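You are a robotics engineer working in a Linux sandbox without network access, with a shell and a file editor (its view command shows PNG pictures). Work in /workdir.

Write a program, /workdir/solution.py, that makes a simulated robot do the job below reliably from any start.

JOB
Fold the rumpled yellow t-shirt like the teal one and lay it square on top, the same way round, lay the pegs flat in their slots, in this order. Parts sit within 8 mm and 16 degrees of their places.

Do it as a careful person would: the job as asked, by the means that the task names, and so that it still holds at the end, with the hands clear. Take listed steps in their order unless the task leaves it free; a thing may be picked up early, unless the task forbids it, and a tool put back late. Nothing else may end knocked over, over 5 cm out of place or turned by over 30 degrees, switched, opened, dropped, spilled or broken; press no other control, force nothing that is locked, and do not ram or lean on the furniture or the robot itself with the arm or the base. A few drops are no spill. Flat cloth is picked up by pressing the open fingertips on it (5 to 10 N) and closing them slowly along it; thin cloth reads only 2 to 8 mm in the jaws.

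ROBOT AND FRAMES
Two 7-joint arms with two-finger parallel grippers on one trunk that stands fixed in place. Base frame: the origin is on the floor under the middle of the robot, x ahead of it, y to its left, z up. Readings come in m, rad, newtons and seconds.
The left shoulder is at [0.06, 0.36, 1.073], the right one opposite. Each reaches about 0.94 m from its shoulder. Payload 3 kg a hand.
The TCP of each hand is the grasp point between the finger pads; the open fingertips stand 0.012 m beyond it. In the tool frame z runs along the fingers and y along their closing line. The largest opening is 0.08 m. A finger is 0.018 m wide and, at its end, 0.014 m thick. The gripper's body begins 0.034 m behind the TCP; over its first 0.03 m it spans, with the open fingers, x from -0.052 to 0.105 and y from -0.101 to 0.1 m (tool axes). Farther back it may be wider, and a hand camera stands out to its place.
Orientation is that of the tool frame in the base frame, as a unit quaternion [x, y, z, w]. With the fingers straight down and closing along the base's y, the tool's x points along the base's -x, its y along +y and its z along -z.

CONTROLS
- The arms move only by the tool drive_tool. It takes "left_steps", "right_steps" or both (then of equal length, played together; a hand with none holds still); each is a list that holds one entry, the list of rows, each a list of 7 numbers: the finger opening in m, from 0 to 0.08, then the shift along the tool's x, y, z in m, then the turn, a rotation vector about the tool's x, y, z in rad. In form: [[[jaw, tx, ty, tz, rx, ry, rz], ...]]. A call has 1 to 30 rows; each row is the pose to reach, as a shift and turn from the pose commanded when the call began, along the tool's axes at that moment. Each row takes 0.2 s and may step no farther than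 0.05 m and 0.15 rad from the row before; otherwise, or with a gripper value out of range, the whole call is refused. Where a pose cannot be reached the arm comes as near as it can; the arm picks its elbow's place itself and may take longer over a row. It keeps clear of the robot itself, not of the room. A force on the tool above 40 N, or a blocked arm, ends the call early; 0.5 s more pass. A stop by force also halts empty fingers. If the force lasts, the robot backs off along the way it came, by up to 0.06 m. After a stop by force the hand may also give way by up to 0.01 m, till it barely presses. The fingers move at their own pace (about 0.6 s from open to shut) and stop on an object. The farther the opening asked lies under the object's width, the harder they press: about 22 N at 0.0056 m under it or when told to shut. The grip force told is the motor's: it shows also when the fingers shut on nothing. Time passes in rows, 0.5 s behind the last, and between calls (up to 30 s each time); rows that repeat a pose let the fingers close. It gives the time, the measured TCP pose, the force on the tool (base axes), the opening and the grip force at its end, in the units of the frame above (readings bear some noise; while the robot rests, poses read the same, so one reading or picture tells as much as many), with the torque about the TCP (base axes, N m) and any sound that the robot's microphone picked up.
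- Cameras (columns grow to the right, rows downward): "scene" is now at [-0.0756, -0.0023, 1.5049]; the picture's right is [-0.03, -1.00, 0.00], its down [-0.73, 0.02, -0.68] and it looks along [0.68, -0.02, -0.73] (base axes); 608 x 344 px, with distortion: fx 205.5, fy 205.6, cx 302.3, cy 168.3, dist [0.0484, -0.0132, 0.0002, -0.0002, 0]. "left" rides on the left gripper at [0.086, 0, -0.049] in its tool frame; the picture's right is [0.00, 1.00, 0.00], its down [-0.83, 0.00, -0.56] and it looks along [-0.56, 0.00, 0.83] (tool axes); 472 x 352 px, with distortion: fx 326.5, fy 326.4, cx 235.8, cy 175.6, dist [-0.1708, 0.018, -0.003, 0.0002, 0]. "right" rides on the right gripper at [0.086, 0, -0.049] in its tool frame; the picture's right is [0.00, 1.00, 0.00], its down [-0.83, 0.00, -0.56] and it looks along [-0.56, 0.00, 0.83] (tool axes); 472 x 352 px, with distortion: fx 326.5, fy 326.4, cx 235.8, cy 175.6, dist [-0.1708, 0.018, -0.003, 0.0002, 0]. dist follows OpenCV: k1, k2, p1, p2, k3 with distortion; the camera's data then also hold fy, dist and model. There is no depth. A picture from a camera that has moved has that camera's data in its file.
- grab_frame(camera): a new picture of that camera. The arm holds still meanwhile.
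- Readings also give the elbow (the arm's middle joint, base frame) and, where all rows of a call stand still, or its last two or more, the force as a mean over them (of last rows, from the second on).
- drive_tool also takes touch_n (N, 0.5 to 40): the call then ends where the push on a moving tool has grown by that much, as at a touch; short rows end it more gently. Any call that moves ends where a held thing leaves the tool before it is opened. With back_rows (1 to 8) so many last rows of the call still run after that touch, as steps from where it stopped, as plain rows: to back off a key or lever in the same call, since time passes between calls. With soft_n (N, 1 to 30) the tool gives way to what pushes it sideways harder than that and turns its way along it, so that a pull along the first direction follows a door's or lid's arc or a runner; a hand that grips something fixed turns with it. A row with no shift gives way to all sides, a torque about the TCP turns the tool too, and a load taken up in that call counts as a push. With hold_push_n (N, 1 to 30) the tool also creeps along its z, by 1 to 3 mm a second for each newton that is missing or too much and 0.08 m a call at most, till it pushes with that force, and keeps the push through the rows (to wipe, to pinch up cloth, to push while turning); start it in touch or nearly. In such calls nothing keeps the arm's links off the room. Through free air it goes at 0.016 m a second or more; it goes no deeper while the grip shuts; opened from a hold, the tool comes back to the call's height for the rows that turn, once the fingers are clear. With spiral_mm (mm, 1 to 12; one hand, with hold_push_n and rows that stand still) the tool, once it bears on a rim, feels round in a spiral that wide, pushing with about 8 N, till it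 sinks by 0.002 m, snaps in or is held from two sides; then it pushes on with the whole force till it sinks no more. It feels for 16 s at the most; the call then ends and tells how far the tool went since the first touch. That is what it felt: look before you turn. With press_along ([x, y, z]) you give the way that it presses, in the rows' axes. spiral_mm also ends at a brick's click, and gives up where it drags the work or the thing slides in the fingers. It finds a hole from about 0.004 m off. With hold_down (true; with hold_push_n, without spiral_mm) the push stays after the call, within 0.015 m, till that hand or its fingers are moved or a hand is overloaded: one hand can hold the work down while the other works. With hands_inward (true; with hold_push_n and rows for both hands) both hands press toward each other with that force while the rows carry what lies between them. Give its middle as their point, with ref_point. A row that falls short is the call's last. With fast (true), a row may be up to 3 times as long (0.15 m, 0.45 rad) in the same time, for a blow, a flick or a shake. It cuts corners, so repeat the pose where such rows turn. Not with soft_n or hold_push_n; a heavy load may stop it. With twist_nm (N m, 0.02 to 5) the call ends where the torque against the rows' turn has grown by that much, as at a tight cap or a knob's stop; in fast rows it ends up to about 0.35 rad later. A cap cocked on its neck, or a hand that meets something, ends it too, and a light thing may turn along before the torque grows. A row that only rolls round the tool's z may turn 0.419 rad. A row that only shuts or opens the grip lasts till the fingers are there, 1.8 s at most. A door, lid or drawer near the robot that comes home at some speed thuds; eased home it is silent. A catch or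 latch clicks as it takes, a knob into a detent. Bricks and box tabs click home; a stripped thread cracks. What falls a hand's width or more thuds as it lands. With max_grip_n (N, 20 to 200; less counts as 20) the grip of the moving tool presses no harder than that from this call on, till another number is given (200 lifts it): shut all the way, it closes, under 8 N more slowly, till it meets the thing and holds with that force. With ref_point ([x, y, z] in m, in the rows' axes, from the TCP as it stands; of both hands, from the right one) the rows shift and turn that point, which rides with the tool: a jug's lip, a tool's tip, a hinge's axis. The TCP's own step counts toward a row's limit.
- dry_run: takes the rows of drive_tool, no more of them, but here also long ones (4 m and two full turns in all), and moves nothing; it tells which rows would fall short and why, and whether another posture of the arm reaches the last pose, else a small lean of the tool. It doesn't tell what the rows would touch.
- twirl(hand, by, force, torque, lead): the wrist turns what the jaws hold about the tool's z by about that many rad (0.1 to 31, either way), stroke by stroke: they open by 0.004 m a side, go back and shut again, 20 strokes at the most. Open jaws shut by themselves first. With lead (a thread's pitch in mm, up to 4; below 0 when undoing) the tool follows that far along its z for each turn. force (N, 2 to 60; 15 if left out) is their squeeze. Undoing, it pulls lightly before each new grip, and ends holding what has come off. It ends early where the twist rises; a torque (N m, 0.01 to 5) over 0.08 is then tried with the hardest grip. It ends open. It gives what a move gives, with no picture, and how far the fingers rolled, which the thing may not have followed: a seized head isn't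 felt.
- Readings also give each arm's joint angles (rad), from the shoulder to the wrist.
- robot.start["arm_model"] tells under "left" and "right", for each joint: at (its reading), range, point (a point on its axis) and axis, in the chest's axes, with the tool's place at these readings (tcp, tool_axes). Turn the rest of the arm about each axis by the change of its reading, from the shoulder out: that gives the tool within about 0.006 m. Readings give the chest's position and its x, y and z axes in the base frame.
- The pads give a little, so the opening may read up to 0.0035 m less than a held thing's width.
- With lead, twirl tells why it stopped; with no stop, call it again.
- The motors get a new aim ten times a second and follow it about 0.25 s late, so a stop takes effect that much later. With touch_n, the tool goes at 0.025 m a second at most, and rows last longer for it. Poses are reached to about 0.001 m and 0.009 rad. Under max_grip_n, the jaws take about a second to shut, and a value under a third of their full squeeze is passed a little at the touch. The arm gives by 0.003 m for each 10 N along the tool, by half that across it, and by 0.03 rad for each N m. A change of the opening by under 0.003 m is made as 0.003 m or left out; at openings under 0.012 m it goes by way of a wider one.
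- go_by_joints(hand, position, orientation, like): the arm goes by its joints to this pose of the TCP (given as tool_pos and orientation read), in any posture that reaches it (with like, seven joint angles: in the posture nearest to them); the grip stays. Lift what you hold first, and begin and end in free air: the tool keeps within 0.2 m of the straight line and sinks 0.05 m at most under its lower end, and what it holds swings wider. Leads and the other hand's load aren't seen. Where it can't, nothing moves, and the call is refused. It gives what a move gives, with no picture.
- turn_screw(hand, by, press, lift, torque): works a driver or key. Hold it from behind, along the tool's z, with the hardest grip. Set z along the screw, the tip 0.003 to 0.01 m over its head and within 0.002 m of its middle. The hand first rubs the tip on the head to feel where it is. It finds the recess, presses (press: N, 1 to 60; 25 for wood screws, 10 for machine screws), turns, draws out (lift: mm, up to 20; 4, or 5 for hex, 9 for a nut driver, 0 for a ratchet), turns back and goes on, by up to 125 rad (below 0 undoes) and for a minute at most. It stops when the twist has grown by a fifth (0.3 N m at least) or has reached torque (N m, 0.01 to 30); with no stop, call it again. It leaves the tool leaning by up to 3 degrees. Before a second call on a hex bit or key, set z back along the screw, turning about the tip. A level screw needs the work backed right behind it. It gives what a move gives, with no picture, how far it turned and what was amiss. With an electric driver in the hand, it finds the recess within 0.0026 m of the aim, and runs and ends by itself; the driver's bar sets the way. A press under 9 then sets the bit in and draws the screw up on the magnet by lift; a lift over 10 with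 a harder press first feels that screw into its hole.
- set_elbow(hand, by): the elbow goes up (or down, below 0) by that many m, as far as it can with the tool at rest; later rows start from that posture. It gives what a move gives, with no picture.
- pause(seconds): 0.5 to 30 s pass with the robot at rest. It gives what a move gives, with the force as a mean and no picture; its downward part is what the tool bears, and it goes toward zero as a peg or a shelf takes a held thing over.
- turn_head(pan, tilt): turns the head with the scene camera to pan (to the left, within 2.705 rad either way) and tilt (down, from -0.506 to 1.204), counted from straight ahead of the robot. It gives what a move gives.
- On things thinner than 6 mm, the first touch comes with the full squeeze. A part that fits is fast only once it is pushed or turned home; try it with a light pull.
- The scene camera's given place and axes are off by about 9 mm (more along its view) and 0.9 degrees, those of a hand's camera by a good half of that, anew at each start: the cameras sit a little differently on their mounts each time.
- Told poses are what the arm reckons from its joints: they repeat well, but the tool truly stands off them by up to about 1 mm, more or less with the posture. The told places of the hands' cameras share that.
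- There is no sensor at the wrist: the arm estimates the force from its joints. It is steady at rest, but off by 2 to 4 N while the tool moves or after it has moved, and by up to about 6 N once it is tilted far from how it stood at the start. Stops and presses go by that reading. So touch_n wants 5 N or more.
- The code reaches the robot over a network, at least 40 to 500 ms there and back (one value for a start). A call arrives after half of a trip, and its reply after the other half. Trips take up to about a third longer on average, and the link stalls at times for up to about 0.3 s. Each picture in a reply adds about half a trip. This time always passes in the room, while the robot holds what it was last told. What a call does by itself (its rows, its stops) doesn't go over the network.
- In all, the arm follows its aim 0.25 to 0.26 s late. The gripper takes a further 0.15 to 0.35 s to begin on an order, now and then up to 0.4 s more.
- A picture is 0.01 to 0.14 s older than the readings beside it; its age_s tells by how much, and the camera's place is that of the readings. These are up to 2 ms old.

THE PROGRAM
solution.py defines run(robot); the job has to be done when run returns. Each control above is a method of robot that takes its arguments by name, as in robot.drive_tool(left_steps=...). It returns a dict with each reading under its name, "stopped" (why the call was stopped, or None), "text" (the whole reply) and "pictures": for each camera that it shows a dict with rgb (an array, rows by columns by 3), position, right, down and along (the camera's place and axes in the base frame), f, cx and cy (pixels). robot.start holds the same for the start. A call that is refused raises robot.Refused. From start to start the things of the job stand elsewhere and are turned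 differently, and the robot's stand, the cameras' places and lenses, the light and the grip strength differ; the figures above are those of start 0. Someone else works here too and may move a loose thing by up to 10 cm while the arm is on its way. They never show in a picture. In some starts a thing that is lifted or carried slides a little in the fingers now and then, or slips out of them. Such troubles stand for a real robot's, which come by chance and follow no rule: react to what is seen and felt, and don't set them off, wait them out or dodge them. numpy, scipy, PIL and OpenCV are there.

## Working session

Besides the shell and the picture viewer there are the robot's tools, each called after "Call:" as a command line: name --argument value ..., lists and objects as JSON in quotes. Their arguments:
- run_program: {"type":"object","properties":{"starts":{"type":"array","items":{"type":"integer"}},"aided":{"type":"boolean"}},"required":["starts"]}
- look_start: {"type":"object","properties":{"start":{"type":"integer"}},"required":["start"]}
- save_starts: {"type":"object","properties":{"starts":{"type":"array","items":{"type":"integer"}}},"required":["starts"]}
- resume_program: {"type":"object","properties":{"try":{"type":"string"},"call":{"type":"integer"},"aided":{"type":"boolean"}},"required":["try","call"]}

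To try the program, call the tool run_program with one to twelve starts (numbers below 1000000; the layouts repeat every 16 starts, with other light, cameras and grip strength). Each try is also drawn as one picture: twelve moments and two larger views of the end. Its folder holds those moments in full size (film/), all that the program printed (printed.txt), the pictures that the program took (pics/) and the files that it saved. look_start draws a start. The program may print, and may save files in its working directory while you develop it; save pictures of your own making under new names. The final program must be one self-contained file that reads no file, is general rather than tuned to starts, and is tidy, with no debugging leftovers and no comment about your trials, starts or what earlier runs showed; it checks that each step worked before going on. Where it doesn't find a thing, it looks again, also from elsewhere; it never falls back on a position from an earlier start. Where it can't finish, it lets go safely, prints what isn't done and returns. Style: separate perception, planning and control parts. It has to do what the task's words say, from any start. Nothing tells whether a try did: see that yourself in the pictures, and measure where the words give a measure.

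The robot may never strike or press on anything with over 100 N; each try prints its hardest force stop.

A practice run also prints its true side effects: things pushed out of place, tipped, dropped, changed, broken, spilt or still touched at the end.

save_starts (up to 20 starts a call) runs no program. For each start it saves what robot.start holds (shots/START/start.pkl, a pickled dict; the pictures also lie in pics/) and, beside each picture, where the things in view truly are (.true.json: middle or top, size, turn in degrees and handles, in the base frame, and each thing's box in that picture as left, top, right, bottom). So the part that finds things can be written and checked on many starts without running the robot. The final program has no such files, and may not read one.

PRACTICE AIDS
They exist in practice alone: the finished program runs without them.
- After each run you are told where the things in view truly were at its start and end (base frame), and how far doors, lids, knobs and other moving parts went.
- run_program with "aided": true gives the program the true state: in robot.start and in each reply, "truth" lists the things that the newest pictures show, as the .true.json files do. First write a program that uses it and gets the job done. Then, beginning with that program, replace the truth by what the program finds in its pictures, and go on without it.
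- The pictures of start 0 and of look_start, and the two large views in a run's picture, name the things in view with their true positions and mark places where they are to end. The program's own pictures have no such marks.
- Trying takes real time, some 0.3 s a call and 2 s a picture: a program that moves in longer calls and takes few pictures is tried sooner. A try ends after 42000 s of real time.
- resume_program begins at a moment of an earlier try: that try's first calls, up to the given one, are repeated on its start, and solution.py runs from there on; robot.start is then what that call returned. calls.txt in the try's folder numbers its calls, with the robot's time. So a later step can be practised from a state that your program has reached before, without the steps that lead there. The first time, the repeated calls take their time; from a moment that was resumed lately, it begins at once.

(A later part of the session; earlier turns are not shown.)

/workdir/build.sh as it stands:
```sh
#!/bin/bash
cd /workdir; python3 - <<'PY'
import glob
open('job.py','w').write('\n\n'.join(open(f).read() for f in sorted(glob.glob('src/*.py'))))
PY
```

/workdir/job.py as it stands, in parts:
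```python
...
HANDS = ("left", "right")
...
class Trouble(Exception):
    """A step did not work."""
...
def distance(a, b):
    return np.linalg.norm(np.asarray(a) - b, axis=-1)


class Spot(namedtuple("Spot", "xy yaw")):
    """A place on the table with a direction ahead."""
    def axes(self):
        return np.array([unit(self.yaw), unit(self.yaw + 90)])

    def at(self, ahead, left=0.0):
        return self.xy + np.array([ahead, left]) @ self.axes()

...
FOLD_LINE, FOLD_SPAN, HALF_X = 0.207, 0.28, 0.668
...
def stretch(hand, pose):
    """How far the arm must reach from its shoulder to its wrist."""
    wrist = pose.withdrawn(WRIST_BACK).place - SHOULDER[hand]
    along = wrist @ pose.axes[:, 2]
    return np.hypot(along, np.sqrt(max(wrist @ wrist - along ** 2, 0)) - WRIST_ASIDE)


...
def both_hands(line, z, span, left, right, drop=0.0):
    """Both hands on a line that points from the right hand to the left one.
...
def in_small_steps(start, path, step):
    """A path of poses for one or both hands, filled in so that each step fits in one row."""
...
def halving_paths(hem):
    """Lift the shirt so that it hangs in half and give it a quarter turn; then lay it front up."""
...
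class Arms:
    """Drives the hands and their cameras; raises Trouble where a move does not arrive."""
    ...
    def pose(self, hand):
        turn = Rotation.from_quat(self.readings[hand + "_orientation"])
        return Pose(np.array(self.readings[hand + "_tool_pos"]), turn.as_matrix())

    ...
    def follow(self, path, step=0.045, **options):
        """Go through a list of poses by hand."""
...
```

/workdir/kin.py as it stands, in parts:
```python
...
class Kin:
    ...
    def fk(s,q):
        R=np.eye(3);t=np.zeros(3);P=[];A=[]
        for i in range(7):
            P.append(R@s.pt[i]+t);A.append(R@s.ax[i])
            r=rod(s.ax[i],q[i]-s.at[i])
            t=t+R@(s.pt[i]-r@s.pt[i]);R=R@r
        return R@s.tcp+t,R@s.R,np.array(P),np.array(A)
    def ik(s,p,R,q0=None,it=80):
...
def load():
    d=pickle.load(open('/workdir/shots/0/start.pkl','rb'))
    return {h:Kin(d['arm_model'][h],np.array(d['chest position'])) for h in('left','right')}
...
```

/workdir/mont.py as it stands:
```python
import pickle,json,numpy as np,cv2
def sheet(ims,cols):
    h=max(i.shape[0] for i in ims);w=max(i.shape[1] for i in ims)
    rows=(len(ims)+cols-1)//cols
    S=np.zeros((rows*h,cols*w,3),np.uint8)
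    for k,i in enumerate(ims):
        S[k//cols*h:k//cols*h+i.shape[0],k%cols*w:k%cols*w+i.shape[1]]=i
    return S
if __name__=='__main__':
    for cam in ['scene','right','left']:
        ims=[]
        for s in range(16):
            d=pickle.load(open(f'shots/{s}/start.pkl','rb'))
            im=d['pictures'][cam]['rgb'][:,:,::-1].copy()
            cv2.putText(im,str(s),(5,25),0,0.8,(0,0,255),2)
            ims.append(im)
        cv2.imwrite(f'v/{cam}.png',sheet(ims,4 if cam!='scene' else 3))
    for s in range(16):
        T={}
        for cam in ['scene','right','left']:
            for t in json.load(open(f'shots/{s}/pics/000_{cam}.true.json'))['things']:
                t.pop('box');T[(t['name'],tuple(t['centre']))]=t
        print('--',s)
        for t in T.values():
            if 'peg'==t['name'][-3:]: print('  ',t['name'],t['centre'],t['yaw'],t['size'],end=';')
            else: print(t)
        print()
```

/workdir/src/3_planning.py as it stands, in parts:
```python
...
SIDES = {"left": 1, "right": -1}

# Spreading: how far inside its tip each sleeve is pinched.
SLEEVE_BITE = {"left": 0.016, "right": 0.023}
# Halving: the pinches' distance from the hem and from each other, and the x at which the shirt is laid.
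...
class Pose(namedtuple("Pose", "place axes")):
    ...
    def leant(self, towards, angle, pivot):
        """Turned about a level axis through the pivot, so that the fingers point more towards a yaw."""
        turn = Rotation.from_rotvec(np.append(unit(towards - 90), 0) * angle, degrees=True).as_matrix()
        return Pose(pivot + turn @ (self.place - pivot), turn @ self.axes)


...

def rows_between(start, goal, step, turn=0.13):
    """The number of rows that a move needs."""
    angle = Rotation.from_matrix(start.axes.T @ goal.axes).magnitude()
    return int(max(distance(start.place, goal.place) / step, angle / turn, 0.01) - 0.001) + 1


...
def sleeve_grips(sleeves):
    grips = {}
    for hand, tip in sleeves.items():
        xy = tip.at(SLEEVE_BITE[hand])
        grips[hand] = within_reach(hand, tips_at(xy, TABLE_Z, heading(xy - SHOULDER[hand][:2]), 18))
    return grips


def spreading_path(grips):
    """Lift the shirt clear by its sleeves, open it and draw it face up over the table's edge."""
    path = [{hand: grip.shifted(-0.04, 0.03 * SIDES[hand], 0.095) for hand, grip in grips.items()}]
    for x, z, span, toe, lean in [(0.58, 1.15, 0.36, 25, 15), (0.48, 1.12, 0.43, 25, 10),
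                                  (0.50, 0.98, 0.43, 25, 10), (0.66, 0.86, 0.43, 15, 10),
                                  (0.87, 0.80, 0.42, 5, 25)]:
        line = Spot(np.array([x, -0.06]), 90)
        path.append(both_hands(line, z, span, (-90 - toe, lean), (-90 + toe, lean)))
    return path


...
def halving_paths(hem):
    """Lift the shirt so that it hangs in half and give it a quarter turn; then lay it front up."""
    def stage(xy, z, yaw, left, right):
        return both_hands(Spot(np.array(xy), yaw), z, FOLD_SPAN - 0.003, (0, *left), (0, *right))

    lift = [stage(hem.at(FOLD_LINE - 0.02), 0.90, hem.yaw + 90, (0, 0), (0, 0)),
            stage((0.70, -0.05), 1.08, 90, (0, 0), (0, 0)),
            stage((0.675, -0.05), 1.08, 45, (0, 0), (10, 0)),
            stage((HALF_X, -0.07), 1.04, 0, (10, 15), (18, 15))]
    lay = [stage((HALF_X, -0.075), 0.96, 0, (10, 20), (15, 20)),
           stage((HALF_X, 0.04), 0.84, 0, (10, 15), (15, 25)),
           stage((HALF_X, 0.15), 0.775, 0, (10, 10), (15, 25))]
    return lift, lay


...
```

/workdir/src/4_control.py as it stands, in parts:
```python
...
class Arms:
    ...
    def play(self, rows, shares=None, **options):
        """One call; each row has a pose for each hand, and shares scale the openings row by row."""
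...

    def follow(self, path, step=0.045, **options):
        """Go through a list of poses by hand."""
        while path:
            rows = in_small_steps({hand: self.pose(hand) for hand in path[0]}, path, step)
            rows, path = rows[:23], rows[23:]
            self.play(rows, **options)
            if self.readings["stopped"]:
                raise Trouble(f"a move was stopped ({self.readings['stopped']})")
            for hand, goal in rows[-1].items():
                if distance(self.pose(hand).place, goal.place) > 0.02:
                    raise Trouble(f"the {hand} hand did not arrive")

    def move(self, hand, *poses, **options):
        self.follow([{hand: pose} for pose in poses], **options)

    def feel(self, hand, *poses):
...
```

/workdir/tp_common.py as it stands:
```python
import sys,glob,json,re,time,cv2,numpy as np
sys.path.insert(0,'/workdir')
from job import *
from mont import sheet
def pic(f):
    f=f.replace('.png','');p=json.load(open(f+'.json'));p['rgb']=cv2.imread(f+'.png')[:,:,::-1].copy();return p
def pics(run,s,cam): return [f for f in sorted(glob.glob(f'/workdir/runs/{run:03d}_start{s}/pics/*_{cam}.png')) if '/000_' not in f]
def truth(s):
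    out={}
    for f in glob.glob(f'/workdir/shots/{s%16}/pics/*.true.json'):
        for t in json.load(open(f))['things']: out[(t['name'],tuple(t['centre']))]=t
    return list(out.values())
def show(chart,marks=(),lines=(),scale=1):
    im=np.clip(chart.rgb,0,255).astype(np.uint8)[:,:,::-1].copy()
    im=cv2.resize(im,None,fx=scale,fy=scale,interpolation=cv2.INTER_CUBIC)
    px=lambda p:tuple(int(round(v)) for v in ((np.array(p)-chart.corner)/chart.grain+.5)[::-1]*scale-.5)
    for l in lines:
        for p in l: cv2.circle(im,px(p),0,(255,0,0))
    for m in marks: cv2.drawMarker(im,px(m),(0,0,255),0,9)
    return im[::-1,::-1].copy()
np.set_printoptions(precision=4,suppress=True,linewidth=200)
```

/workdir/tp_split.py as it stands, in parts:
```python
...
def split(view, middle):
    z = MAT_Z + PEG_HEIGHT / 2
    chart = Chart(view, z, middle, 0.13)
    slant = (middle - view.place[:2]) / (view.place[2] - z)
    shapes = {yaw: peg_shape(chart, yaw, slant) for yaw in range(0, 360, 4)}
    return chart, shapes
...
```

View /workdir/runs/030_start96/film.png

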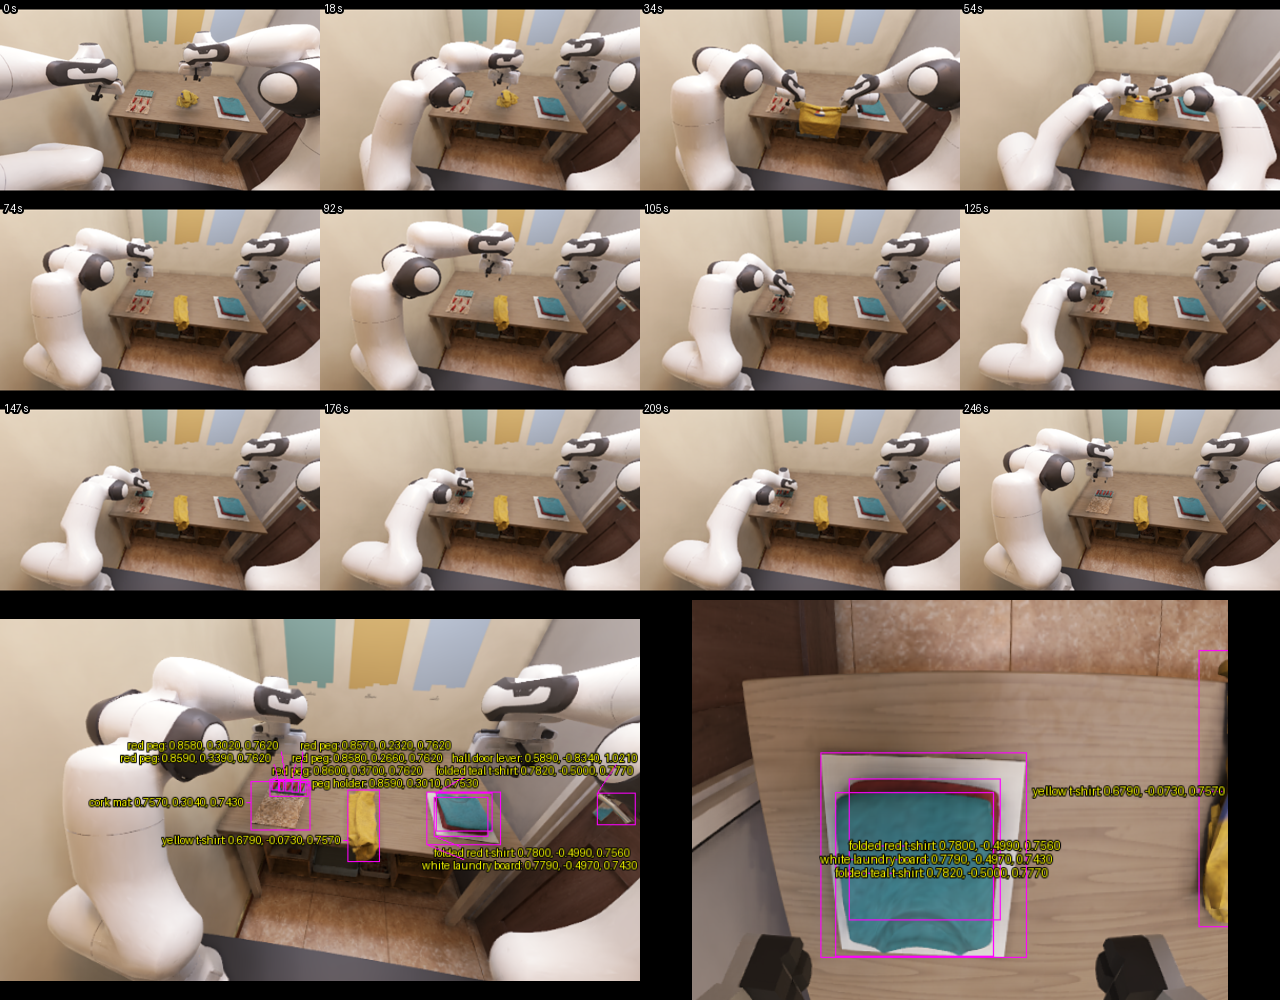

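```bash
cd /workdir; cp solution.py v/wrapper30.py; cat > solution.py <<'E'
import sys; sys.path.insert(0,'/workdir')
import job,spy,traceback,numpy as np
from job import *
def run(robot):
    R=spy.Spy(robot);arms=Arms(R);arms.jaws.update(left=0.,right=0.)
    J=lambda:print('J',*[np.round(arms.readings[h+'_joint angles'],3).tolist() for h in HANDS])
    def dry(path):
        rows=in_small_steps({h:arms.pose(h) for h in HANDS},path,.03)[:30];steps={}
        for h in HANDS:
            now=arms.pose(h)
            steps[h+'_steps']=[[[0.,*(now.axes.T@(r[h].place-now.place)),*Rotation.from_matrix(now.axes.T@r[h].axes).as_rotvec()] for r in rows]]
        return len(rows),' '.join(l for l in robot.dry_run(**steps)['text'].split('\n') if not l.startswith(('left_','right_','time_s','chest','head')))[:330]
    try:
        J();lift,lay=halving_paths(Spot(np.array([.565,-.049]),-1.9))
        def stage(xy,z,yaw,left,right,span): return both_hands(Spot(np.array(xy),yaw),z,span,(0,*left),(0,*right))
        def path(span,v):
            a,b,c,d,e=v
            return lift[:2]+[stage((.675,-.05),1.08,45,(0,0),(10,0),span),stage((HALF_X,-.07),1.04,0,*a,span),stage((HALF_X,-.075),.96,0,*b,span),stage((HALF_X,.04),.84,0,*c,span),stage((HALF_X,.15),.775,0,*d,span)]
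        arms.follow(lift[:2]);J()
        Vs={'old':(((10,15),(18,15)),((10,20),(15,20)),((10,15),(15,25)),((10,10),(15,25)),0),
            'new':(((10,20),(18,3)),((10,22),(15,10)),((10,18),(15,20)),((10,10),(15,25)),0)}
        for n,v in Vs.items():
            for span in(.277,.267,.257,.247,.237,.227,.217): print(n,span,dry(path(span,v)[2:]))
        arms.follow(lift[2:3]);J();arms.follow(lift[3:]);J()
        for p in lay: arms.follow([p],.03);J()
    except Exception: print(traceback.format_exc());J()
E
python3 -c "import solution"
```

```text
(no output)
```

Call:
resume_program --try "030_start96" --call 30 --aided true

```text
start 96: the program ran to its end; ended at 69 s after 20 calls; force stops 0; side effects: line tee is still touched; picture: runs/031_start96/film.png
truly, at the start (base frame, m): yellow t-shirt middle [0.821, -0.126, 0.772], its own corners (two of the hem, then the upper outer ends) [[0.742, -0.13, 0.741], [0.814, -0.122, 0.741], [0.87, -0.224, 0.741], [0.766, -0.049, 0.741]], the middle of its top edge [0.905, -0.148, 0.745], 21% lying open; peg holder middle [0.862, 0.3, 0.753], turned -92.0 degrees; red peg middle [0.747, 0.37, 0.754], turned -8.0 degrees; red peg middle [0.745, 0.304, 0.754], turned -178.0 degrees; red peg middle [0.742, 0.238, 0.754], turned 3.0 degrees; red peg middle [0.643, 0.348, 0.754], turned 167.0 degrees; red peg middle [0.64, 0.268, 0.754], turned -16.0 degrees
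truly, at the end (base frame, m): yellow t-shirt middle [0.678, 0.064, 0.744], its own corners (two of the hem, then the upper outer ends) [[0.84, 0.006, 0.742], [0.541, 0.009, 0.734], [0.519, 0.038, 0.651], [0.876, 0.052, 0.741]], the middle of its top edge [0.672, -0.064, 0.742], 48% lying open; peg holder middle [0.862, 0.3, 0.753], turned -92.0 degrees; red peg middle [0.747, 0.37, 0.754], turned -8.0 degrees; red peg middle [0.745, 0.304, 0.754], turned -178.0 degrees; red peg middle [0.742, 0.238, 0.754], turned 3.0 degrees; red peg middle [0.643, 0.348, 0.754], turned 167.0 degrees; red peg middle [0.64, 0.268, 0.754], turned -16.0 degrees; cork mat middle [0.757, 0.304, 0.743], turned -92.0 degrees; bay leaf drawer middle [0.865, 0.185, 0.417], turned -90.0 degrees; paprika drawer middle [0.865, 0.105, 0.417], turned -90.0 degrees; chest upright middle [0.958, 0.162, 0.423], turned -90.0 degrees; chest upright middle [0.958, 0.126, 0.423], turned -90.0 degrees; chest upright middle [0.958, 0.198, 0.423], turned -90.0 degrees; chest upright middle [0.958, 0.09, 0.423], turned -90.0 degrees; brass finial middle [0.873, 0.265, 0.409], turned -90.0 degrees; chest upright middle [0.958, 0.234, 0.423], turned -90.0 degrees
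```

```bash
cd /workdir; cut -c1-420 runs/031_start96/log.txt
```

```text
J [0.6, 1.213, -0.398, 1.025, 0.456, 0.977, 1.721] [0.103, 1.004, 0.161, 1.367, -0.194, 0.782, -1.213]
1 t57  9r  |l [0.700 0.088 1.072] o0.0043 f-2 e0.23 |r [0.700 -0.189 1.075] o0.0039 f-0 e-0.33
J [0.803, 0.525, -0.529, 1.4, 0.265, 1.295, 1.827] [0.042, 0.361, 0.26, 1.58, -0.096, 1.215, -1.253]
old 0.277 (28, 'every row is in reach')
old 0.267 (28, 'every row is in reach')
old 0.257 (28, 'every row is in reach')
old 0.247 (28, 'every row is in reach')
old 0.237 (28, 'right hand would fall short: row 27, 28 (row 27: the arm would meet the other arm; short by 0.013 m and 0.0 rad; another posture of the arm reaches the last pose)')
old 0.227 (28, 'right hand would fall short: row 26, 27, 28 (row 26: the arm would meet the other arm; short by 0.02 m and 0.0 rad; another posture of the arm reaches the last pose)')
old 0.217 (28, 'left hand would fall short: row 14 (row 14: the arm would meet the other arm; short by 0.009 m and 0.07 rad; another posture of the arm reaches the last pose) right hand would fall short: row 14 (row 14: the arm would meet the other arm; short by 0.007 m and 0.07 rad; another posture of the arm reaches the last pose)')
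new 0.277 (28, 'every row is in reach')
new 0.267 (28, 'every row is in reach')
new 0.257 (28, 'every row is in reach')
new 0.247 (28, 'every row is in reach')
new 0.237 (28, 'right hand would fall short: row 25, 26, 27, 28 (row 25: the arm would meet the other arm; short by 0.022 m and 0.017 rad; another posture of the arm reaches the last pose)')
new 0.227 (28, 'right hand would fall short: row 24, 25, 26, 27, 28 (row 24: the arm would meet the other arm; short by 0.004 m and 0.0 rad; another posture of the arm reaches the last pose)')
new 0.217 (28, 'right hand would fall short: row 20, 21, 22, 23, 24, 25, 26, 27, 28 (row 20: the arm would meet the other arm; short by 0.023 m and 0.017 rad; another posture of the arm reaches the last pose)')
2 t60  7r  |l [0.773 0.049 1.080] o0.0043 f-2 e0.23 |r [0.578 -0.148 1.080] o0.0039 f1 e-0.33
J [0.604, 0.782, -0.354, 0.946, 0.26, 1.346, 1.107] [0.091, -0.054, 0.276, 2.15, 0.112, 0.885, -0.478]
3 t64  7r  |l [0.806 -0.070 1.042] o0.0039 f-0 e0.22 |r [0.528 -0.069 1.040] o0.0039 f-0 e-0.31
J [0.457, 0.869, 0.08, 0.997, 0.129, 0.787, 0.429] [0.169, 0.007, 0.485, 2.185, -0.513, 0.915, 0.916]
4 t65  3r  |l [0.807 -0.075 0.959] o0.0039 f-0 e0.23 |r [0.530 -0.075 0.960] o0.0039 f-0 e-0.30
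J [0.372, 1.019, 0.236, 0.937, 0.044, 0.777, 0.452] [0.19, 0.18, 0.468, 2.18, -0.663, 0.909, 1.051]
5 t67  6r  |l [0.806 0.039 0.841] o0.0039 f1 e0.28 |r [0.530 0.040 0.840] o0.0039 f0 e-0.22
J [0.148, 1.058, 0.356, 1.155, -0.164, 0.717, 0.421] [0.454, 0.654, 0.414, 1.803, -0.866, 1.075, 1.323]
6 t69  5r  |l [0.807 0.150 0.775] o0.0039 f-2 e0.32 |r [0.529 0.150 0.774] o0.0039 f-0 e-0.14
J [0.044, 1.052, 0.284, 1.314, -0.199, 0.592, 0.332] [0.672, 1.012, 0.37, 1.332, -0.866, 1.204, 1.318]
```

```bash
cd /workdir; grep -h -B1 "near the other" runs/01[4-8]_start*/log.txt | cut -c1-260 | head -60; sed -n '/^31 t/,/^33 t/p' runs/030_start96/log.txt | cut -c1-600
```

```text
d 0.14162061996757389
[81.2] 7 rows 113s stopped in row 6 (left hand): the arm was blocked (arm near the other arm); the commanded pose is now the measured one  | l [ 0.741 -0.04   0.907] err 93mm 1deg F[-1.5, -0.6, 4.1] o0.0036 e0.21,1.17 | r [ 0.599 -0.04   0.905] err 95mm 0deg F
--
d 0.14730492184580946
[88.6] 7 rows 108s stopped in row 7 (left hand): the arm was blocked (arm near the other arm); the commanded pose is now the measured one  | l [ 0.742 -0.044  0.93 ] err 70mm 0deg F[-1.5, -0.2, 0.2] o0.0066 e0.20,1.16 | r [ 0.593 -0.043  0.93 ] err 71mm 0deg F
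--
d 0.1458368951945975
[72.5] 7 rows 65s stopped in row 7 (left hand): the arm was blocked (arm near the other arm); the commanded pose is now the measured one  | l [ 0.74  -0.039  0.922] err 78mm 1deg F[-1.4, -1.1, 2.6] o0.0019 e0.20,1.18 | r [ 0.594 -0.04   0.922] err 78mm 0deg F[
--
d 0.14621193521734124
[74.9] 7 rows 127s stopped in row 7 (left hand): the arm was blocked (arm near the other arm); the commanded pose is now the measured one  | l [ 0.738 -0.034  0.973] err 27mm 0deg F[-0.3, -0.4, 1.6] o0.0022 e0.21,1.20 | r [ 0.59  -0.034  0.972] err 28mm 0deg F
--
d 0.1457206231114868
[92.0] 7 rows 101s stopped in row 7 (left hand): the arm was blocked (arm near the other arm); the commanded pose is now the measured one  | l [ 0.735 -0.038  0.952] err 48mm 0deg F[-0.7, 0.8, 1.6] o0.0047 e0.21,1.19 | r [ 0.589 -0.036  0.95 ] err 50mm 0deg F[
--
d 0.14871324756053167
[85.2] 7 rows 72s stopped in row 7 (left hand): the arm was blocked (arm near the other arm); the commanded pose is now the measured one  | l [ 0.732 -0.033  0.917] err 83mm 0deg F[-1.4, 0.3, 2.4] o0.005 e0.21,1.19 | r [ 0.582 -0.029  0.918] err 82mm 0deg F[0.
--
d 0.13682547277462634
[81.3] 7 rows 101s stopped in row 7 (left hand): the arm was blocked (arm near the other arm); the commanded pose is now the measured one  | l [ 0.739 -0.041  0.932] err 68mm 0deg F[-0.5, -2.1, 0.5] o0.0042 e0.22,1.17 | r [ 0.602 -0.041  0.933] err 67mm 0deg F
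--
[93.4] 1 rows 30s   | l [ 0.637 -0.042  1.122] err 1mm 0deg F[-1.0, 0.2, -0.1] o0.0255 e0.33,1.33 | r [ 0.783 -0.108  1.1  ] err 1mm 0deg F[-0.7, -0.6, 0.1] o0.0251 e-0.36,1.22
[95.3] 4 rows 31s stopped in row 4 (left hand): the arm was blocked (arm near the other arm); the commanded pose is now the measured one  | l [ 0.625 -0.026  1.193] err 28mm 0deg F[-0.8, 0.6, 0.4] o0.0255 e0.34,1.34 | r [ 0.777 -0.1    1.174] err 27mm 0deg F[-
--
[83.3] 1 rows 22s   | l [ 0.625 -0.052  1.118] err 1mm 0deg F[-1.1, 1.3, -0.6] o0.0245 e0.33,1.33 | r [ 0.788 -0.11   1.099] err 1mm 0deg F[-1.0, 1.2, -0.1] o0.0248 e-0.36,1.23
[84.9] 4 rows 21s stopped in row 4 (left hand): the arm was blocked (arm near the other arm); the commanded pose is now the measured one  | l [ 0.611 -0.035  1.193] err 24mm 0deg F[0.3, 2.1, -0.8] o0.0245 e0.33,1.35 | r [ 0.78  -0.099  1.178] err 22mm 0deg F[-
--
left_grip_ [0.188, 0.3431, 1.3729] 26.8
[27.9] 7 rows 3s stopped in row 2 (left hand): the arm was blocked (arm near the other arm); the commanded pose is now the measured one  | l [0.567 0.141 1.076] err 215mm 24deg F[-0.1, -1.6, -0.6] o0.0799 e0.34,1.37 | r [0.552 0.138 0.862] err 294mm 37deg F[3.
[29.1] 15 rows 4s stopped in row 3 (left hand): the arm was blocked (arm near the other arm); the commanded pose is now the measured one  | l [0.578 0.142 1.066] err 340mm 87deg F[0.0, 0.7, -1.0] o0.0799 e0.35,1.37 | r [0.56  0.133 0.862] err 271mm 83deg F[1.9
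[32.3] 13 rows 7s stopped in row 2 (left hand): the arm was blocked (arm near the other arm); the commanded pose is now the measured one  | l [0.578 0.141 1.068] err 137mm 77deg F[-0.1, -0.3, 0.8] o0.0799 e0.35,1.37 | r [0.559 0.134 0.866] err 351mm 91deg F[0.
--
[27.8] 7 rows 5s   | l [0.576 0.144 1.068] err 203mm 23deg F[-1.0, 0.4, -1.1] o0.0801 e0.35,1.37 | r [0.562 0.121 0.871] err 272mm 34deg F[-0.8, 0.5, 0.8] o0.0801 e-0.16,1.25
[28.7] 15 rows 3s stopped in row 1 (left hand): the arm was blocked (arm near the other arm); the commanded pose is now the measured one  | l [0.576 0.144 1.068] err 342mm 90deg F[-1.1, 0.3, -1.0] o0.0801 e0.35,1.37 | r [0.562 0.121 0.871] err 265mm 86deg F[1.
--
[38.0] 22 rows 4s   | l [0.595 0.067 1.076] err 428mm 48deg F[0.0, 0.3, -1.3] o0.0801 e0.34,1.37 | r [0.588 0.091 0.897] err 474mm 158deg F[1.7, 0.8, 1.8] o0.0801 e-0.07,1.20
[39.0] 22 rows 3s stopped in row 2 (left hand): the arm was blocked (arm near the other arm); the commanded pose is now the measured one  | l [0.595 0.067 1.076] err 337mm 48deg F[-0.1, -0.2, -1.2] o0.0801 e0.34,1.37 | r [0.589 0.09  0.897] err 381mm 158deg F[
[40.0] 22 rows 3s stopped in row 1 (left hand): the arm was blocked (arm near the other arm); the commanded pose is now the measured one  | l [0.595 0.068 1.076] err 305mm 48deg F[0.4, -0.3, -1.0] o0.0801 e0.34,1.37 | r [0.588 0.091 0.897] err 325mm 158deg F[1
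[41.0] 22 rows 3s stopped in row 1 (left hand): the arm was blocked (arm near the other arm); the commanded pose is now the measured one  | l [0.595 0.068 1.076] err 285mm 48deg F[0.0, 0.4, -1.2] o0.0801 e0.34,1.37 | r [0.588 0.091 0.897] err 288mm 158deg F[1.
--
[26.7] 7 rows 4s   | l [0.576 0.142 1.069] err 204mm 23deg F[0.8, -0.1, -1.1] o0.0799 e0.34,1.37 | r [0.562 0.118 0.871] err 270mm 34deg F[0.7, -1.6, -0.9] o0.0799 e-0.16,1.25
[27.4] 15 rows 3s stopped in row 1 (left hand): the arm was blocked (arm near the other arm); the commanded pose is now the measured one  | l [0.576 0.142 1.069] err 343mm 90deg F[0.3, 0.6, -1.6] o0.0799 e0.34,1.37 | r [0.562 0.118 0.871] err 264mm 86deg F[0.8
--
left_grip_for [0.19, 0.345, 1.372] 27.5
[28.7] 7 rows 4s stopped in row 2 (left hand): the arm was blocked (arm near the other arm); the commanded pose is now the measured one  | l [0.564 0.14  1.076] err 218mm 25deg F[1.7, -0.1, -0.6] o0.08 e0.35,1.37 | r [0.549 0.141 0.861] err 298mm 38deg F[1.0, 
--
[40.6] 19 rows 3s   | l [0.602 0.064 1.067] err 310mm 36deg F[-0.5, 0.8, 0.5] o0.08 e0.35,1.35 | r [0.596 0.094 0.884] err 397mm 140deg F[-0.5, 0.8, -0.4] o0.08 e-0.09,1.23
[41.6] 19 rows 3s stopped in row 1 (left hand): the arm was blocked (arm near the other arm); the commanded pose is now the measured one  | l [0.602 0.064 1.067] err 280mm 36deg F[-0.2, 0.9, 0.3] o0.08 e0.35,1.35 | r [0.595 0.094 0.884] err 347mm 140deg F[-0.3
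[42.6] 19 rows 3s stopped in row 1 (left hand): the arm was blocked (arm near the other arm); the commanded pose is now the measured one  | l [0.602 0.064 1.067] err 263mm 36deg F[-0.2, 0.9, 0.3] o0.08 e0.35,1.35 | r [0.595 0.094 0.884] err 315mm 140deg F[-0.3
--
FELL SHORT
[104.8] 19 rows 80s stopped in row 5 (left hand): the arm was blocked (arm near the other arm); the commanded pose is now the measured one  | l [ 0.668 -0.092  1.099] err 282mm 21deg F[-0.2, 0.1, 1.9] o0.0058 e0.42,1.12 | r [ 0.83  -0.122  1.093] err 271mm 20d
   SHORT ['right hand out of reach, approached as far as the arm can: row 5 (row 5: the arm would meet the other arm; short by 0.01 m and 0.017 rad)', "left joints allow a turn about the tool's z of: [4.189, -1.222]", "right joints allow a turn about the tool'
--
UNREACHABLE left [ 0.68121963 -0.32981898  0.953     ]
[86.4] 26 rows 73s stopped in row 4 (left hand): the arm was blocked (arm near the other arm); the commanded pose is now the measured one  | l [ 0.663 -0.066  1.114] err 273mm 20deg F[0.4, -1.4, 0.4] o0.0026 e0.37,1.30 | r [ 0.841 -0.104  1.112] err 230mm 23de
   SHORT ['left hand out of reach, approached as far as the arm can: row 3 (row 3: the arm would meet the other arm; short by 0.023 m and 0.07 rad)', "left joints allow a turn about the tool's z of: [4.189, -1.396]", "right joints allow a turn about the tool's
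31 t61 halve_shirt>carry 23r  |l [0.806 -0.070 1.032] o0.0039 f2 e0.22 |r [0.530 -0.069 1.036] o0.0039 f0 e-0.31
32 t62 halve_shirt>carry 14r stopped in row 1 (left hand): the arm was blocked (arm near the other arm); the  |l [0.806 -0.070 1.032] o0.0039 f1 e0.22 |r [0.530 -0.069 1.036] o0.0039 f0 e-0.31
  TROUBLE a move was stopped (stopped in row 1 (left hand): the arm was blocked (arm near the other arm); the commanded pose is now the measured one)
33 t64 fold_in_half>let_go 8r  |l [0.806 -0.069 0.838] o0.0039 f-1 e0.21 |r [0.530 -0.069 0.842] o0.0039 f-0 e-0.28
```

```bash
cd /workdir; cat > tp_clear.py <<'E'
from tp_common import *
import kin
K=kin.load()
def skel(h,q):
    x,R,P,A=K[h].fk(q);return [P[3],P[4],P[5],P[6],x-R[:,2]*.06],x,R
def segs(S): return np.concatenate([np.linspace(a,b,20) for a,b in zip(S,S[1:])])
def clear(ql,qr,dz=0):
    L,R=segs(skel('left',ql)[0])+[0,0,dz],segs(skel('right',qr)[0]);D=np.linalg.norm(L[:,None]-R[None],axis=-1);i,j=np.unravel_index(D.argmin(),D.shape)
    return '%.3f (seg %.1f/%.1f) %s'%(D.min(),i/20,j/20,L[i]-R[j])
import ast
Js=[[np.array(ast.literal_eval(x)) for x in re.findall(r'\[[^\]]*\]',l)] for l in open('runs/031_start96/log.txt') if l.startswith('J')]
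if __name__=='__main__':
    print(np.array(skel('left',Js[3][0])[0]),np.array(skel('right',Js[3][1])[0]))
    for ql,qr in Js: print(clear(ql,qr),'|',clear(ql,qr,-.027))
    def stage(xy,z,yaw,left,right,span=.277): return both_hands(Spot(np.array(xy),yaw),z,span,(0,*left),(0,*right))
    for name,v in {'old':(((10,15),(18,15)),((10,20),(15,20)),((10,15),(15,25)),((10,10),(15,25))),
      'a':(((10,20),(18,3)),((10,22),(15,10)),((10,18),(15,20)),((10,10),(15,25))),
      'b':(((10,15),(22,0)),((10,20),(22,8)),((10,15),(20,20)),((10,10),(20,25))),
      'c':(((10,15),(18,0)),((10,15),(18,5)),((10,15),(18,20)),((10,10),(18,25)))}.items():
        print(name)
        for (y,z),r,J in zip([(-.07,1.04),(-.075,.96),(.04,.84),(.15,.775)],v,Js[3:]):
            P=stage((HALF_X,y),z,0,*r);q=[K[h].ik(P[h].place,P[h].axes,j)[0] for h,j in zip(HANDS,J)]
            print('  ',clear(*q),'|',clear(*q,-.027),[round(stretch(h,P[h]),3) for h in HANDS])
E
python3 tp_clear.py
```

```text
[[ 0.3211  0.2242  1.2143]
 [ 0.662   0.0318  1.1822]
 [ 0.662   0.0318  1.1822]
 [ 0.7713 -0.035   1.1295]
 [ 0.7851 -0.0492  1.0948]] [[ 0.1275 -0.3094  1.3885]
 [ 0.4131 -0.0897  1.2325]
 [ 0.4131 -0.0897  1.2325]
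 [ 0.497  -0.0444  1.1319]
 [ 0.5094 -0.0544  1.0952]]
0.280 (seg 4.0/4.0) [0.0106 0.2797 0.0007] | 0.280 (seg 3.4/4.0) [ 0.0105  0.2797 -0.0011]
0.276 (seg 3.0/3.1) [-0.0003  0.2761  0.0006] | 0.276 (seg 3.0/3.8) [-0.0002  0.2761  0.001 ]
0.279 (seg 2.4/3.0) [0.1387 0.2341 0.0604] | 0.274 (seg 2.2/3.0) [0.1286 0.2372 0.0458]
0.159 (seg 0.7/3.0) [0.0753 0.1269 0.0587] | 0.151 (seg 0.7/3.0) [0.0753 0.1269 0.0317]
0.170 (seg 0.7/3.0) [0.0854 0.1272 0.074 ] | 0.160 (seg 0.7/3.0) [0.0854 0.1272 0.047 ]
0.171 (seg 0.6/2.5) [0.0941 0.1215 0.0743] | 0.159 (seg 0.6/2.6) [0.0864 0.1158 0.0669]
0.154 (seg 0.5/1.9) [0.0852 0.1094 0.0669] | 0.142 (seg 0.5/2.1) [0.0774 0.1037 0.0596]
old
   0.158 (seg 0.7/3.0) [0.0749 0.1275 0.057 ] | 0.151 (seg 0.7/3.0) [0.0749 0.1275 0.03  ] [np.float64(0.695), np.float64(0.466)]
   0.171 (seg 0.7/3.0) [0.0864 0.1275 0.0744] | 0.161 (seg 0.7/3.0) [0.0864 0.1275 0.0474] [np.float64(0.7), np.float64(0.464)]
   0.171 (seg 0.6/2.5) [0.0937 0.1217 0.0753] | 0.160 (seg 0.6/2.6) [0.0859 0.116  0.068 ] [np.float64(0.676), np.float64(0.553)]
   0.153 (seg 0.5/0.9) [0.0841 0.1094 0.0661] | 0.142 (seg 0.5/2.1) [0.0763 0.1038 0.0587] [np.float64(0.656), np.float64(0.647)]
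a
   0.183 (seg 0.7/3.0) [0.0833 0.1534 0.0542] | 0.177 (seg 0.7/3.0) [0.0833 0.1534 0.0272] [np.float64(0.7), np.float64(0.443)]
   0.184 (seg 0.8/3.0) [0.1038 0.1373 0.0648] | 0.176 (seg 0.7/3.0) [0.0862 0.1476 0.0413] [np.float64(0.697), np.float64(0.443)]
   0.182 (seg 0.7/2.6) [0.0999 0.1237 0.089 ] | 0.169 (seg 0.7/2.8) [0.0923 0.1163 0.0812] [np.float64(0.674), np.float64(0.54)]
   0.153 (seg 0.5/0.9) [0.0841 0.1094 0.0661] | 0.142 (seg 0.5/2.1) [0.0763 0.1038 0.0587] [np.float64(0.656), np.float64(0.647)]
b
   0.181 (seg 0.7/3.0) [0.0815 0.1521 0.0561] | 0.175 (seg 0.7/3.1) [0.0799 0.1521 0.033 ] [np.float64(0.695), np.float64(0.425)]
   0.192 (seg 0.7/3.0) [0.0979 0.1476 0.0734] | 0.183 (seg 0.7/3.0) [0.0979 0.1476 0.0464] [np.float64(0.7), np.float64(0.419)]
   0.187 (seg 0.7/2.6) [0.1091 0.1185 0.0945] | 0.173 (seg 0.7/2.8) [0.1012 0.1108 0.0864] [np.float64(0.676), np.float64(0.528)]
   0.164 (seg 0.5/2.0) [0.0931 0.1108 0.077 ] | 0.152 (seg 0.5/2.2) [0.0849 0.1048 0.0694] [np.float64(0.656), np.float64(0.636)]
c
   0.177 (seg 0.8/3.0) [0.0929 0.142  0.0521] | 0.171 (seg 0.8/3.1) [0.0916 0.142  0.0291] [np.float64(0.695), np.float64(0.437)]
   0.184 (seg 0.7/3.0) [0.0878 0.1442 0.0724] | 0.175 (seg 0.7/3.0) [0.0878 0.1442 0.0454] [np.float64(0.701), np.float64(0.425)]
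   0.184 (seg 0.7/2.6) [0.1056 0.1179 0.0933] | 0.170 (seg 0.7/2.8) [0.0978 0.1103 0.0853] [np.float64(0.676), np.float64(0.533)]
   0.160 (seg 0.5/1.5) [0.0913 0.1115 0.0687] | 0.148 (seg 0.5/2.2) [0.0805 0.1036 0.0677] [np.float64(0.656), np.float64(0.64)]
```

```bash
cd /workdir; python3 - <<'E'
p='src/3_planning.py';s=open(p).read()
s=s.replace('''            stage((HALF_X, -0.07), 1.04, 0, (10, 15), (18, 15))]
    lay = [stage((HALF_X, -0.075), 0.96, 0, (10, 20), (15, 20)),
           stage((HALF_X, 0.04), 0.84, 0, (10, 15), (15, 25)),''','''            stage((HALF_X, -0.07), 1.04, 0, (10, 19), (18, 2))]
    lay = [stage((HALF_X, -0.075), 0.96, 0, (10, 22), (16, 10)),
           stage((HALF_X, 0.04), 0.84, 0, (10, 17), (15, 22)),''')
s=s.replace('''def rows_between(''','''def splayed(poses):
    """The same grasp points with each wrist leant towards its own side, away from the other arm."""
    return {hand: pose.leant(-90 * SIDES[hand], 6, pose.place) for hand, pose in poses.items()}


def rows_between(''')
s=s.replace('''# Spreading: how far inside its tip each sleeve is pinched.
SLEEVE_BITE = {"left": 0.016, "right": 0.023}''','''# Spreading: how far inside its tip each sleeve is pinched, and how far to the left of that.
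SLEEVE_BITE = {"left": (0.016, 0.0), "right": (0.017, 0.005)}''')
s=s.replace("xy = tip.at(SLEEVE_BITE[hand])","xy = tip.at(*SLEEVE_BITE[hand])")
s=s.replace('''                                  (0.87, 0.80, 0.42, 5, 25)]:
        line = Spot(np.array([x, -0.06]), 90)
        path.append(both_hands(line, z, span, (-90 - toe, lean), (-90 + toe, lean)))''','''                                  (0.876, 0.80, 0.42, 5, 25)]:
        line = Spot(np.array([x, -0.06]), 90)
        path.append(both_hands(line, z, span, (-90 - toe, lean), (-60 + toe, lean)))''')
open(p,'w').write(s)
p='src/4_control.py';s=open(p).read()
a=s.index('    def follow(');b=s.index('    def move(')
s=s[:a]+'''    def follow(self, path, step=0.045, **options):
        """Go through a list of poses by hand; where the arms meet, go on with the wrists farther apart."""
        splays = 0
        while path:
            rows = in_small_steps({hand: self.pose(hand) for hand in path[0]}, path, step)
            rows, path = rows[:23], rows[23:]
            self.play(rows, **options)
            gaps = [max(distance(self.pose(hand).place, goal.place) for hand, goal in row.items()) for row in rows]
            if self.readings["stopped"] or gaps[-1] > 0.02:
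                if "other arm" not in self.readings["text"] or len(rows[0]) == 1 or splays == 2:
                    raise Trouble(f"a move did not arrive ({self.readings['stopped'] or 'out of reach'})")
                here = {hand: self.pose(hand) for hand in HANDS}
                path, splays = [splayed(row) for row in [here] + rows[np.argmin(gaps):] + path], splays + 1

'''+s[b:]
open(p,'w').write(s)
E
./build.sh; python3 - <<'E'
from tp_common import *
g=sleeve_grips({'left':Spot(np.array([.75,-.027]),-60),'right':Spot(np.array([.881,-.247]),95)})
for r in spreading_path(g): print([(round(stretch(h,r[h]),3),round(np.degrees(np.arccos(-r[h].axes[2,2])))) for h in HANDS])
E
cat tp_pile.py; python3 tp_pile.py 30 92 93 94 95 97 98 99 100 101 102 103
```

```text
[(np.float64(0.606), 18), (np.float64(0.632), 18)]
[(np.float64(0.503), 15), (np.float64(0.485), 15)]
[(np.float64(0.418), 10), (np.float64(0.397), 10)]
[(np.float64(0.375), 10), (np.float64(0.35), 10)]
[(np.float64(0.512), 10), (np.float64(0.491), 10)]
[(np.float64(0.687), 25), (np.float64(0.673), 25)]
# usage: tp_pile.py run starts... -> v/a.png : rectified pile after lay-down, with teal rectangle; prints truth corners in the teal frame
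from tp_common import *
import ast
def info(run,s):
    L=open(f'/workdir/runs/{run:03d}_start{s}/log.txt').read().split('\n')
    out=[];last=None;teal=None;mount=np.zeros(6);var=''
    for l in L:
        if l.startswith('VAR'): var=l
        m=re.match(r'(\d+) pic (\w+)',l)
        if m: last=(int(m.group(1)),m.group(2))
        if '= find_mount [' in l: mount=np.array(l.split('[')[1].strip(']').split(),float)
        if '= find_teal' in l:
            m=re.search(r"'\[([-\d. ]+)\] ([-\d]+)'\)$",l)
            if m: teal=Spot(np.array(m.group(1).split(),float),float(m.group(2)))
            else:
                m=re.search(r"\(\('\[([-\d. ]+)\] ([-\d.]+)'",l);teal=Spot(np.array(m.group(1).split(),float),float(m.group(2)))
        if '= find_folded_yellow' in l:
            t=ast.literal_eval(l[l.index('{'):l.rindex('}')+1]) if '{' in l and 'name' in l else None
            out.append((last,teal,mount,t,var))
    return out
def picfile(run,s,n):
    fs=sorted(glob.glob(f'/workdir/runs/{run:03d}_start{s}/pics/*.png'));fs=[f for f in fs if '/000_' not in f]
    L=[int(l.split()[0]) for l in open(f'/workdir/runs/{run:03d}_start{s}/log.txt') if re.match(r'\d+ pic',l)]
    return fs[L.index(n)]
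if __name__=='__main__':
    run=int(sys.argv[1]);ims=[]
    for s in map(int,sys.argv[2:]):
        for (n,cam),teal,mount,t,var in info(run,s):
            v=View(pic(picfile(run,s,n)),mount);c=Chart(v,0.80,teal.xy,0.17,0.001)
            R=rim(np.array([0.229,0.189]))[0][::3]@teal.axes()+teal.xy
            im=show(c,[x[:2] for x in t['corners']]+[t['neck'][:2]] if t else [],[R])
            cv2.putText(im,str(s),(5,20),0,0.7,(0,0,255),2);ims.append(im)
            if t:
                C=teal.local(np.array(t['corners'])[:,:2])*1000
                o=[min(C,key=lambda p:distance(p,[a*114,b*94])) for a,b in((1,1),(1,-1),(-1,1),(-1,-1))]
                print(s,var,'FL,FR,NL,NR',*['(%.0f,%.0f)'%tuple(p) for p in o],'mid(%.0f,%.0f)'%tuple(teal.local(np.array(t['centre'][:2]))*1000),'neck(%.0f,%.0f)'%tuple(teal.local(np.array(t['neck'][:2]))*1000),'top',t['top_z'])
    cv2.imwrite('/workdir/v/a.png',sheet(ims,4))
92 VAR (0.016, -0.004, 30) FL,FR,NL,NR (93,100) (104,-83) (-106,94) (-108,-83) mid(-10,1) neck(112,-8) top 0.833
93 VAR (0.02, -0.008, 0) FL,FR,NL,NR (93,101) (99,-100) (-114,85) (-111,-86) mid(-10,3) neck(111,-6) top 0.832
94 VAR (0.02, -0.008, 30) FL,FR,NL,NR (96,94) (109,-81) (-114,93) (-109,-86) mid(-11,4) neck(110,-4) top 0.825
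95 VAR (0.016, -0.004, 30) FL,FR,NL,NR (95,84) (107,-90) (-113,89) (-103,-78) mid(-8,3) neck(113,-7) top 0.833
97 VAR (0.02, -0.008, 30) FL,FR,NL,NR (97,109) (109,-98) (-101,98) (-106,-85) mid(-4,6) neck(115,-1) top 0.83
98 VAR (0.016, -0.004, 30) FL,FR,NL,NR (88,96) (101,-99) (-116,92) (-110,-90) mid(-12,3) neck(110,-1) top 0.83
99 VAR (0.02, -0.008, 0) FL,FR,NL,NR (91,96) (101,-99) (-111,88) (-117,-74) mid(-9,6) neck(111,-5) top 0.833
100 VAR (0.02, -0.008, 30) FL,FR,NL,NR (92,97) (110,-78) (-112,88) (-112,-90) mid(-10,2) neck(112,-6) top 0.827
101 VAR (0.016, -0.004, 30) FL,FR,NL,NR (95,92) (105,-99) (-114,93) (-107,-88) mid(-10,3) neck(111,-2) top 0.828
102 VAR (0.02, -0.008, 0) FL,FR,NL,NR (105,88) (104,-102) (-119,83) (-118,-77) mid(-12,-1) neck(112,-8) top 0.828
103 VAR (0.02, -0.008, 30) FL,FR,NL,NR (91,103) (110,-83) (-111,84) (-103,-83) mid(-8,3) neck(112,-6) top 0.829
```

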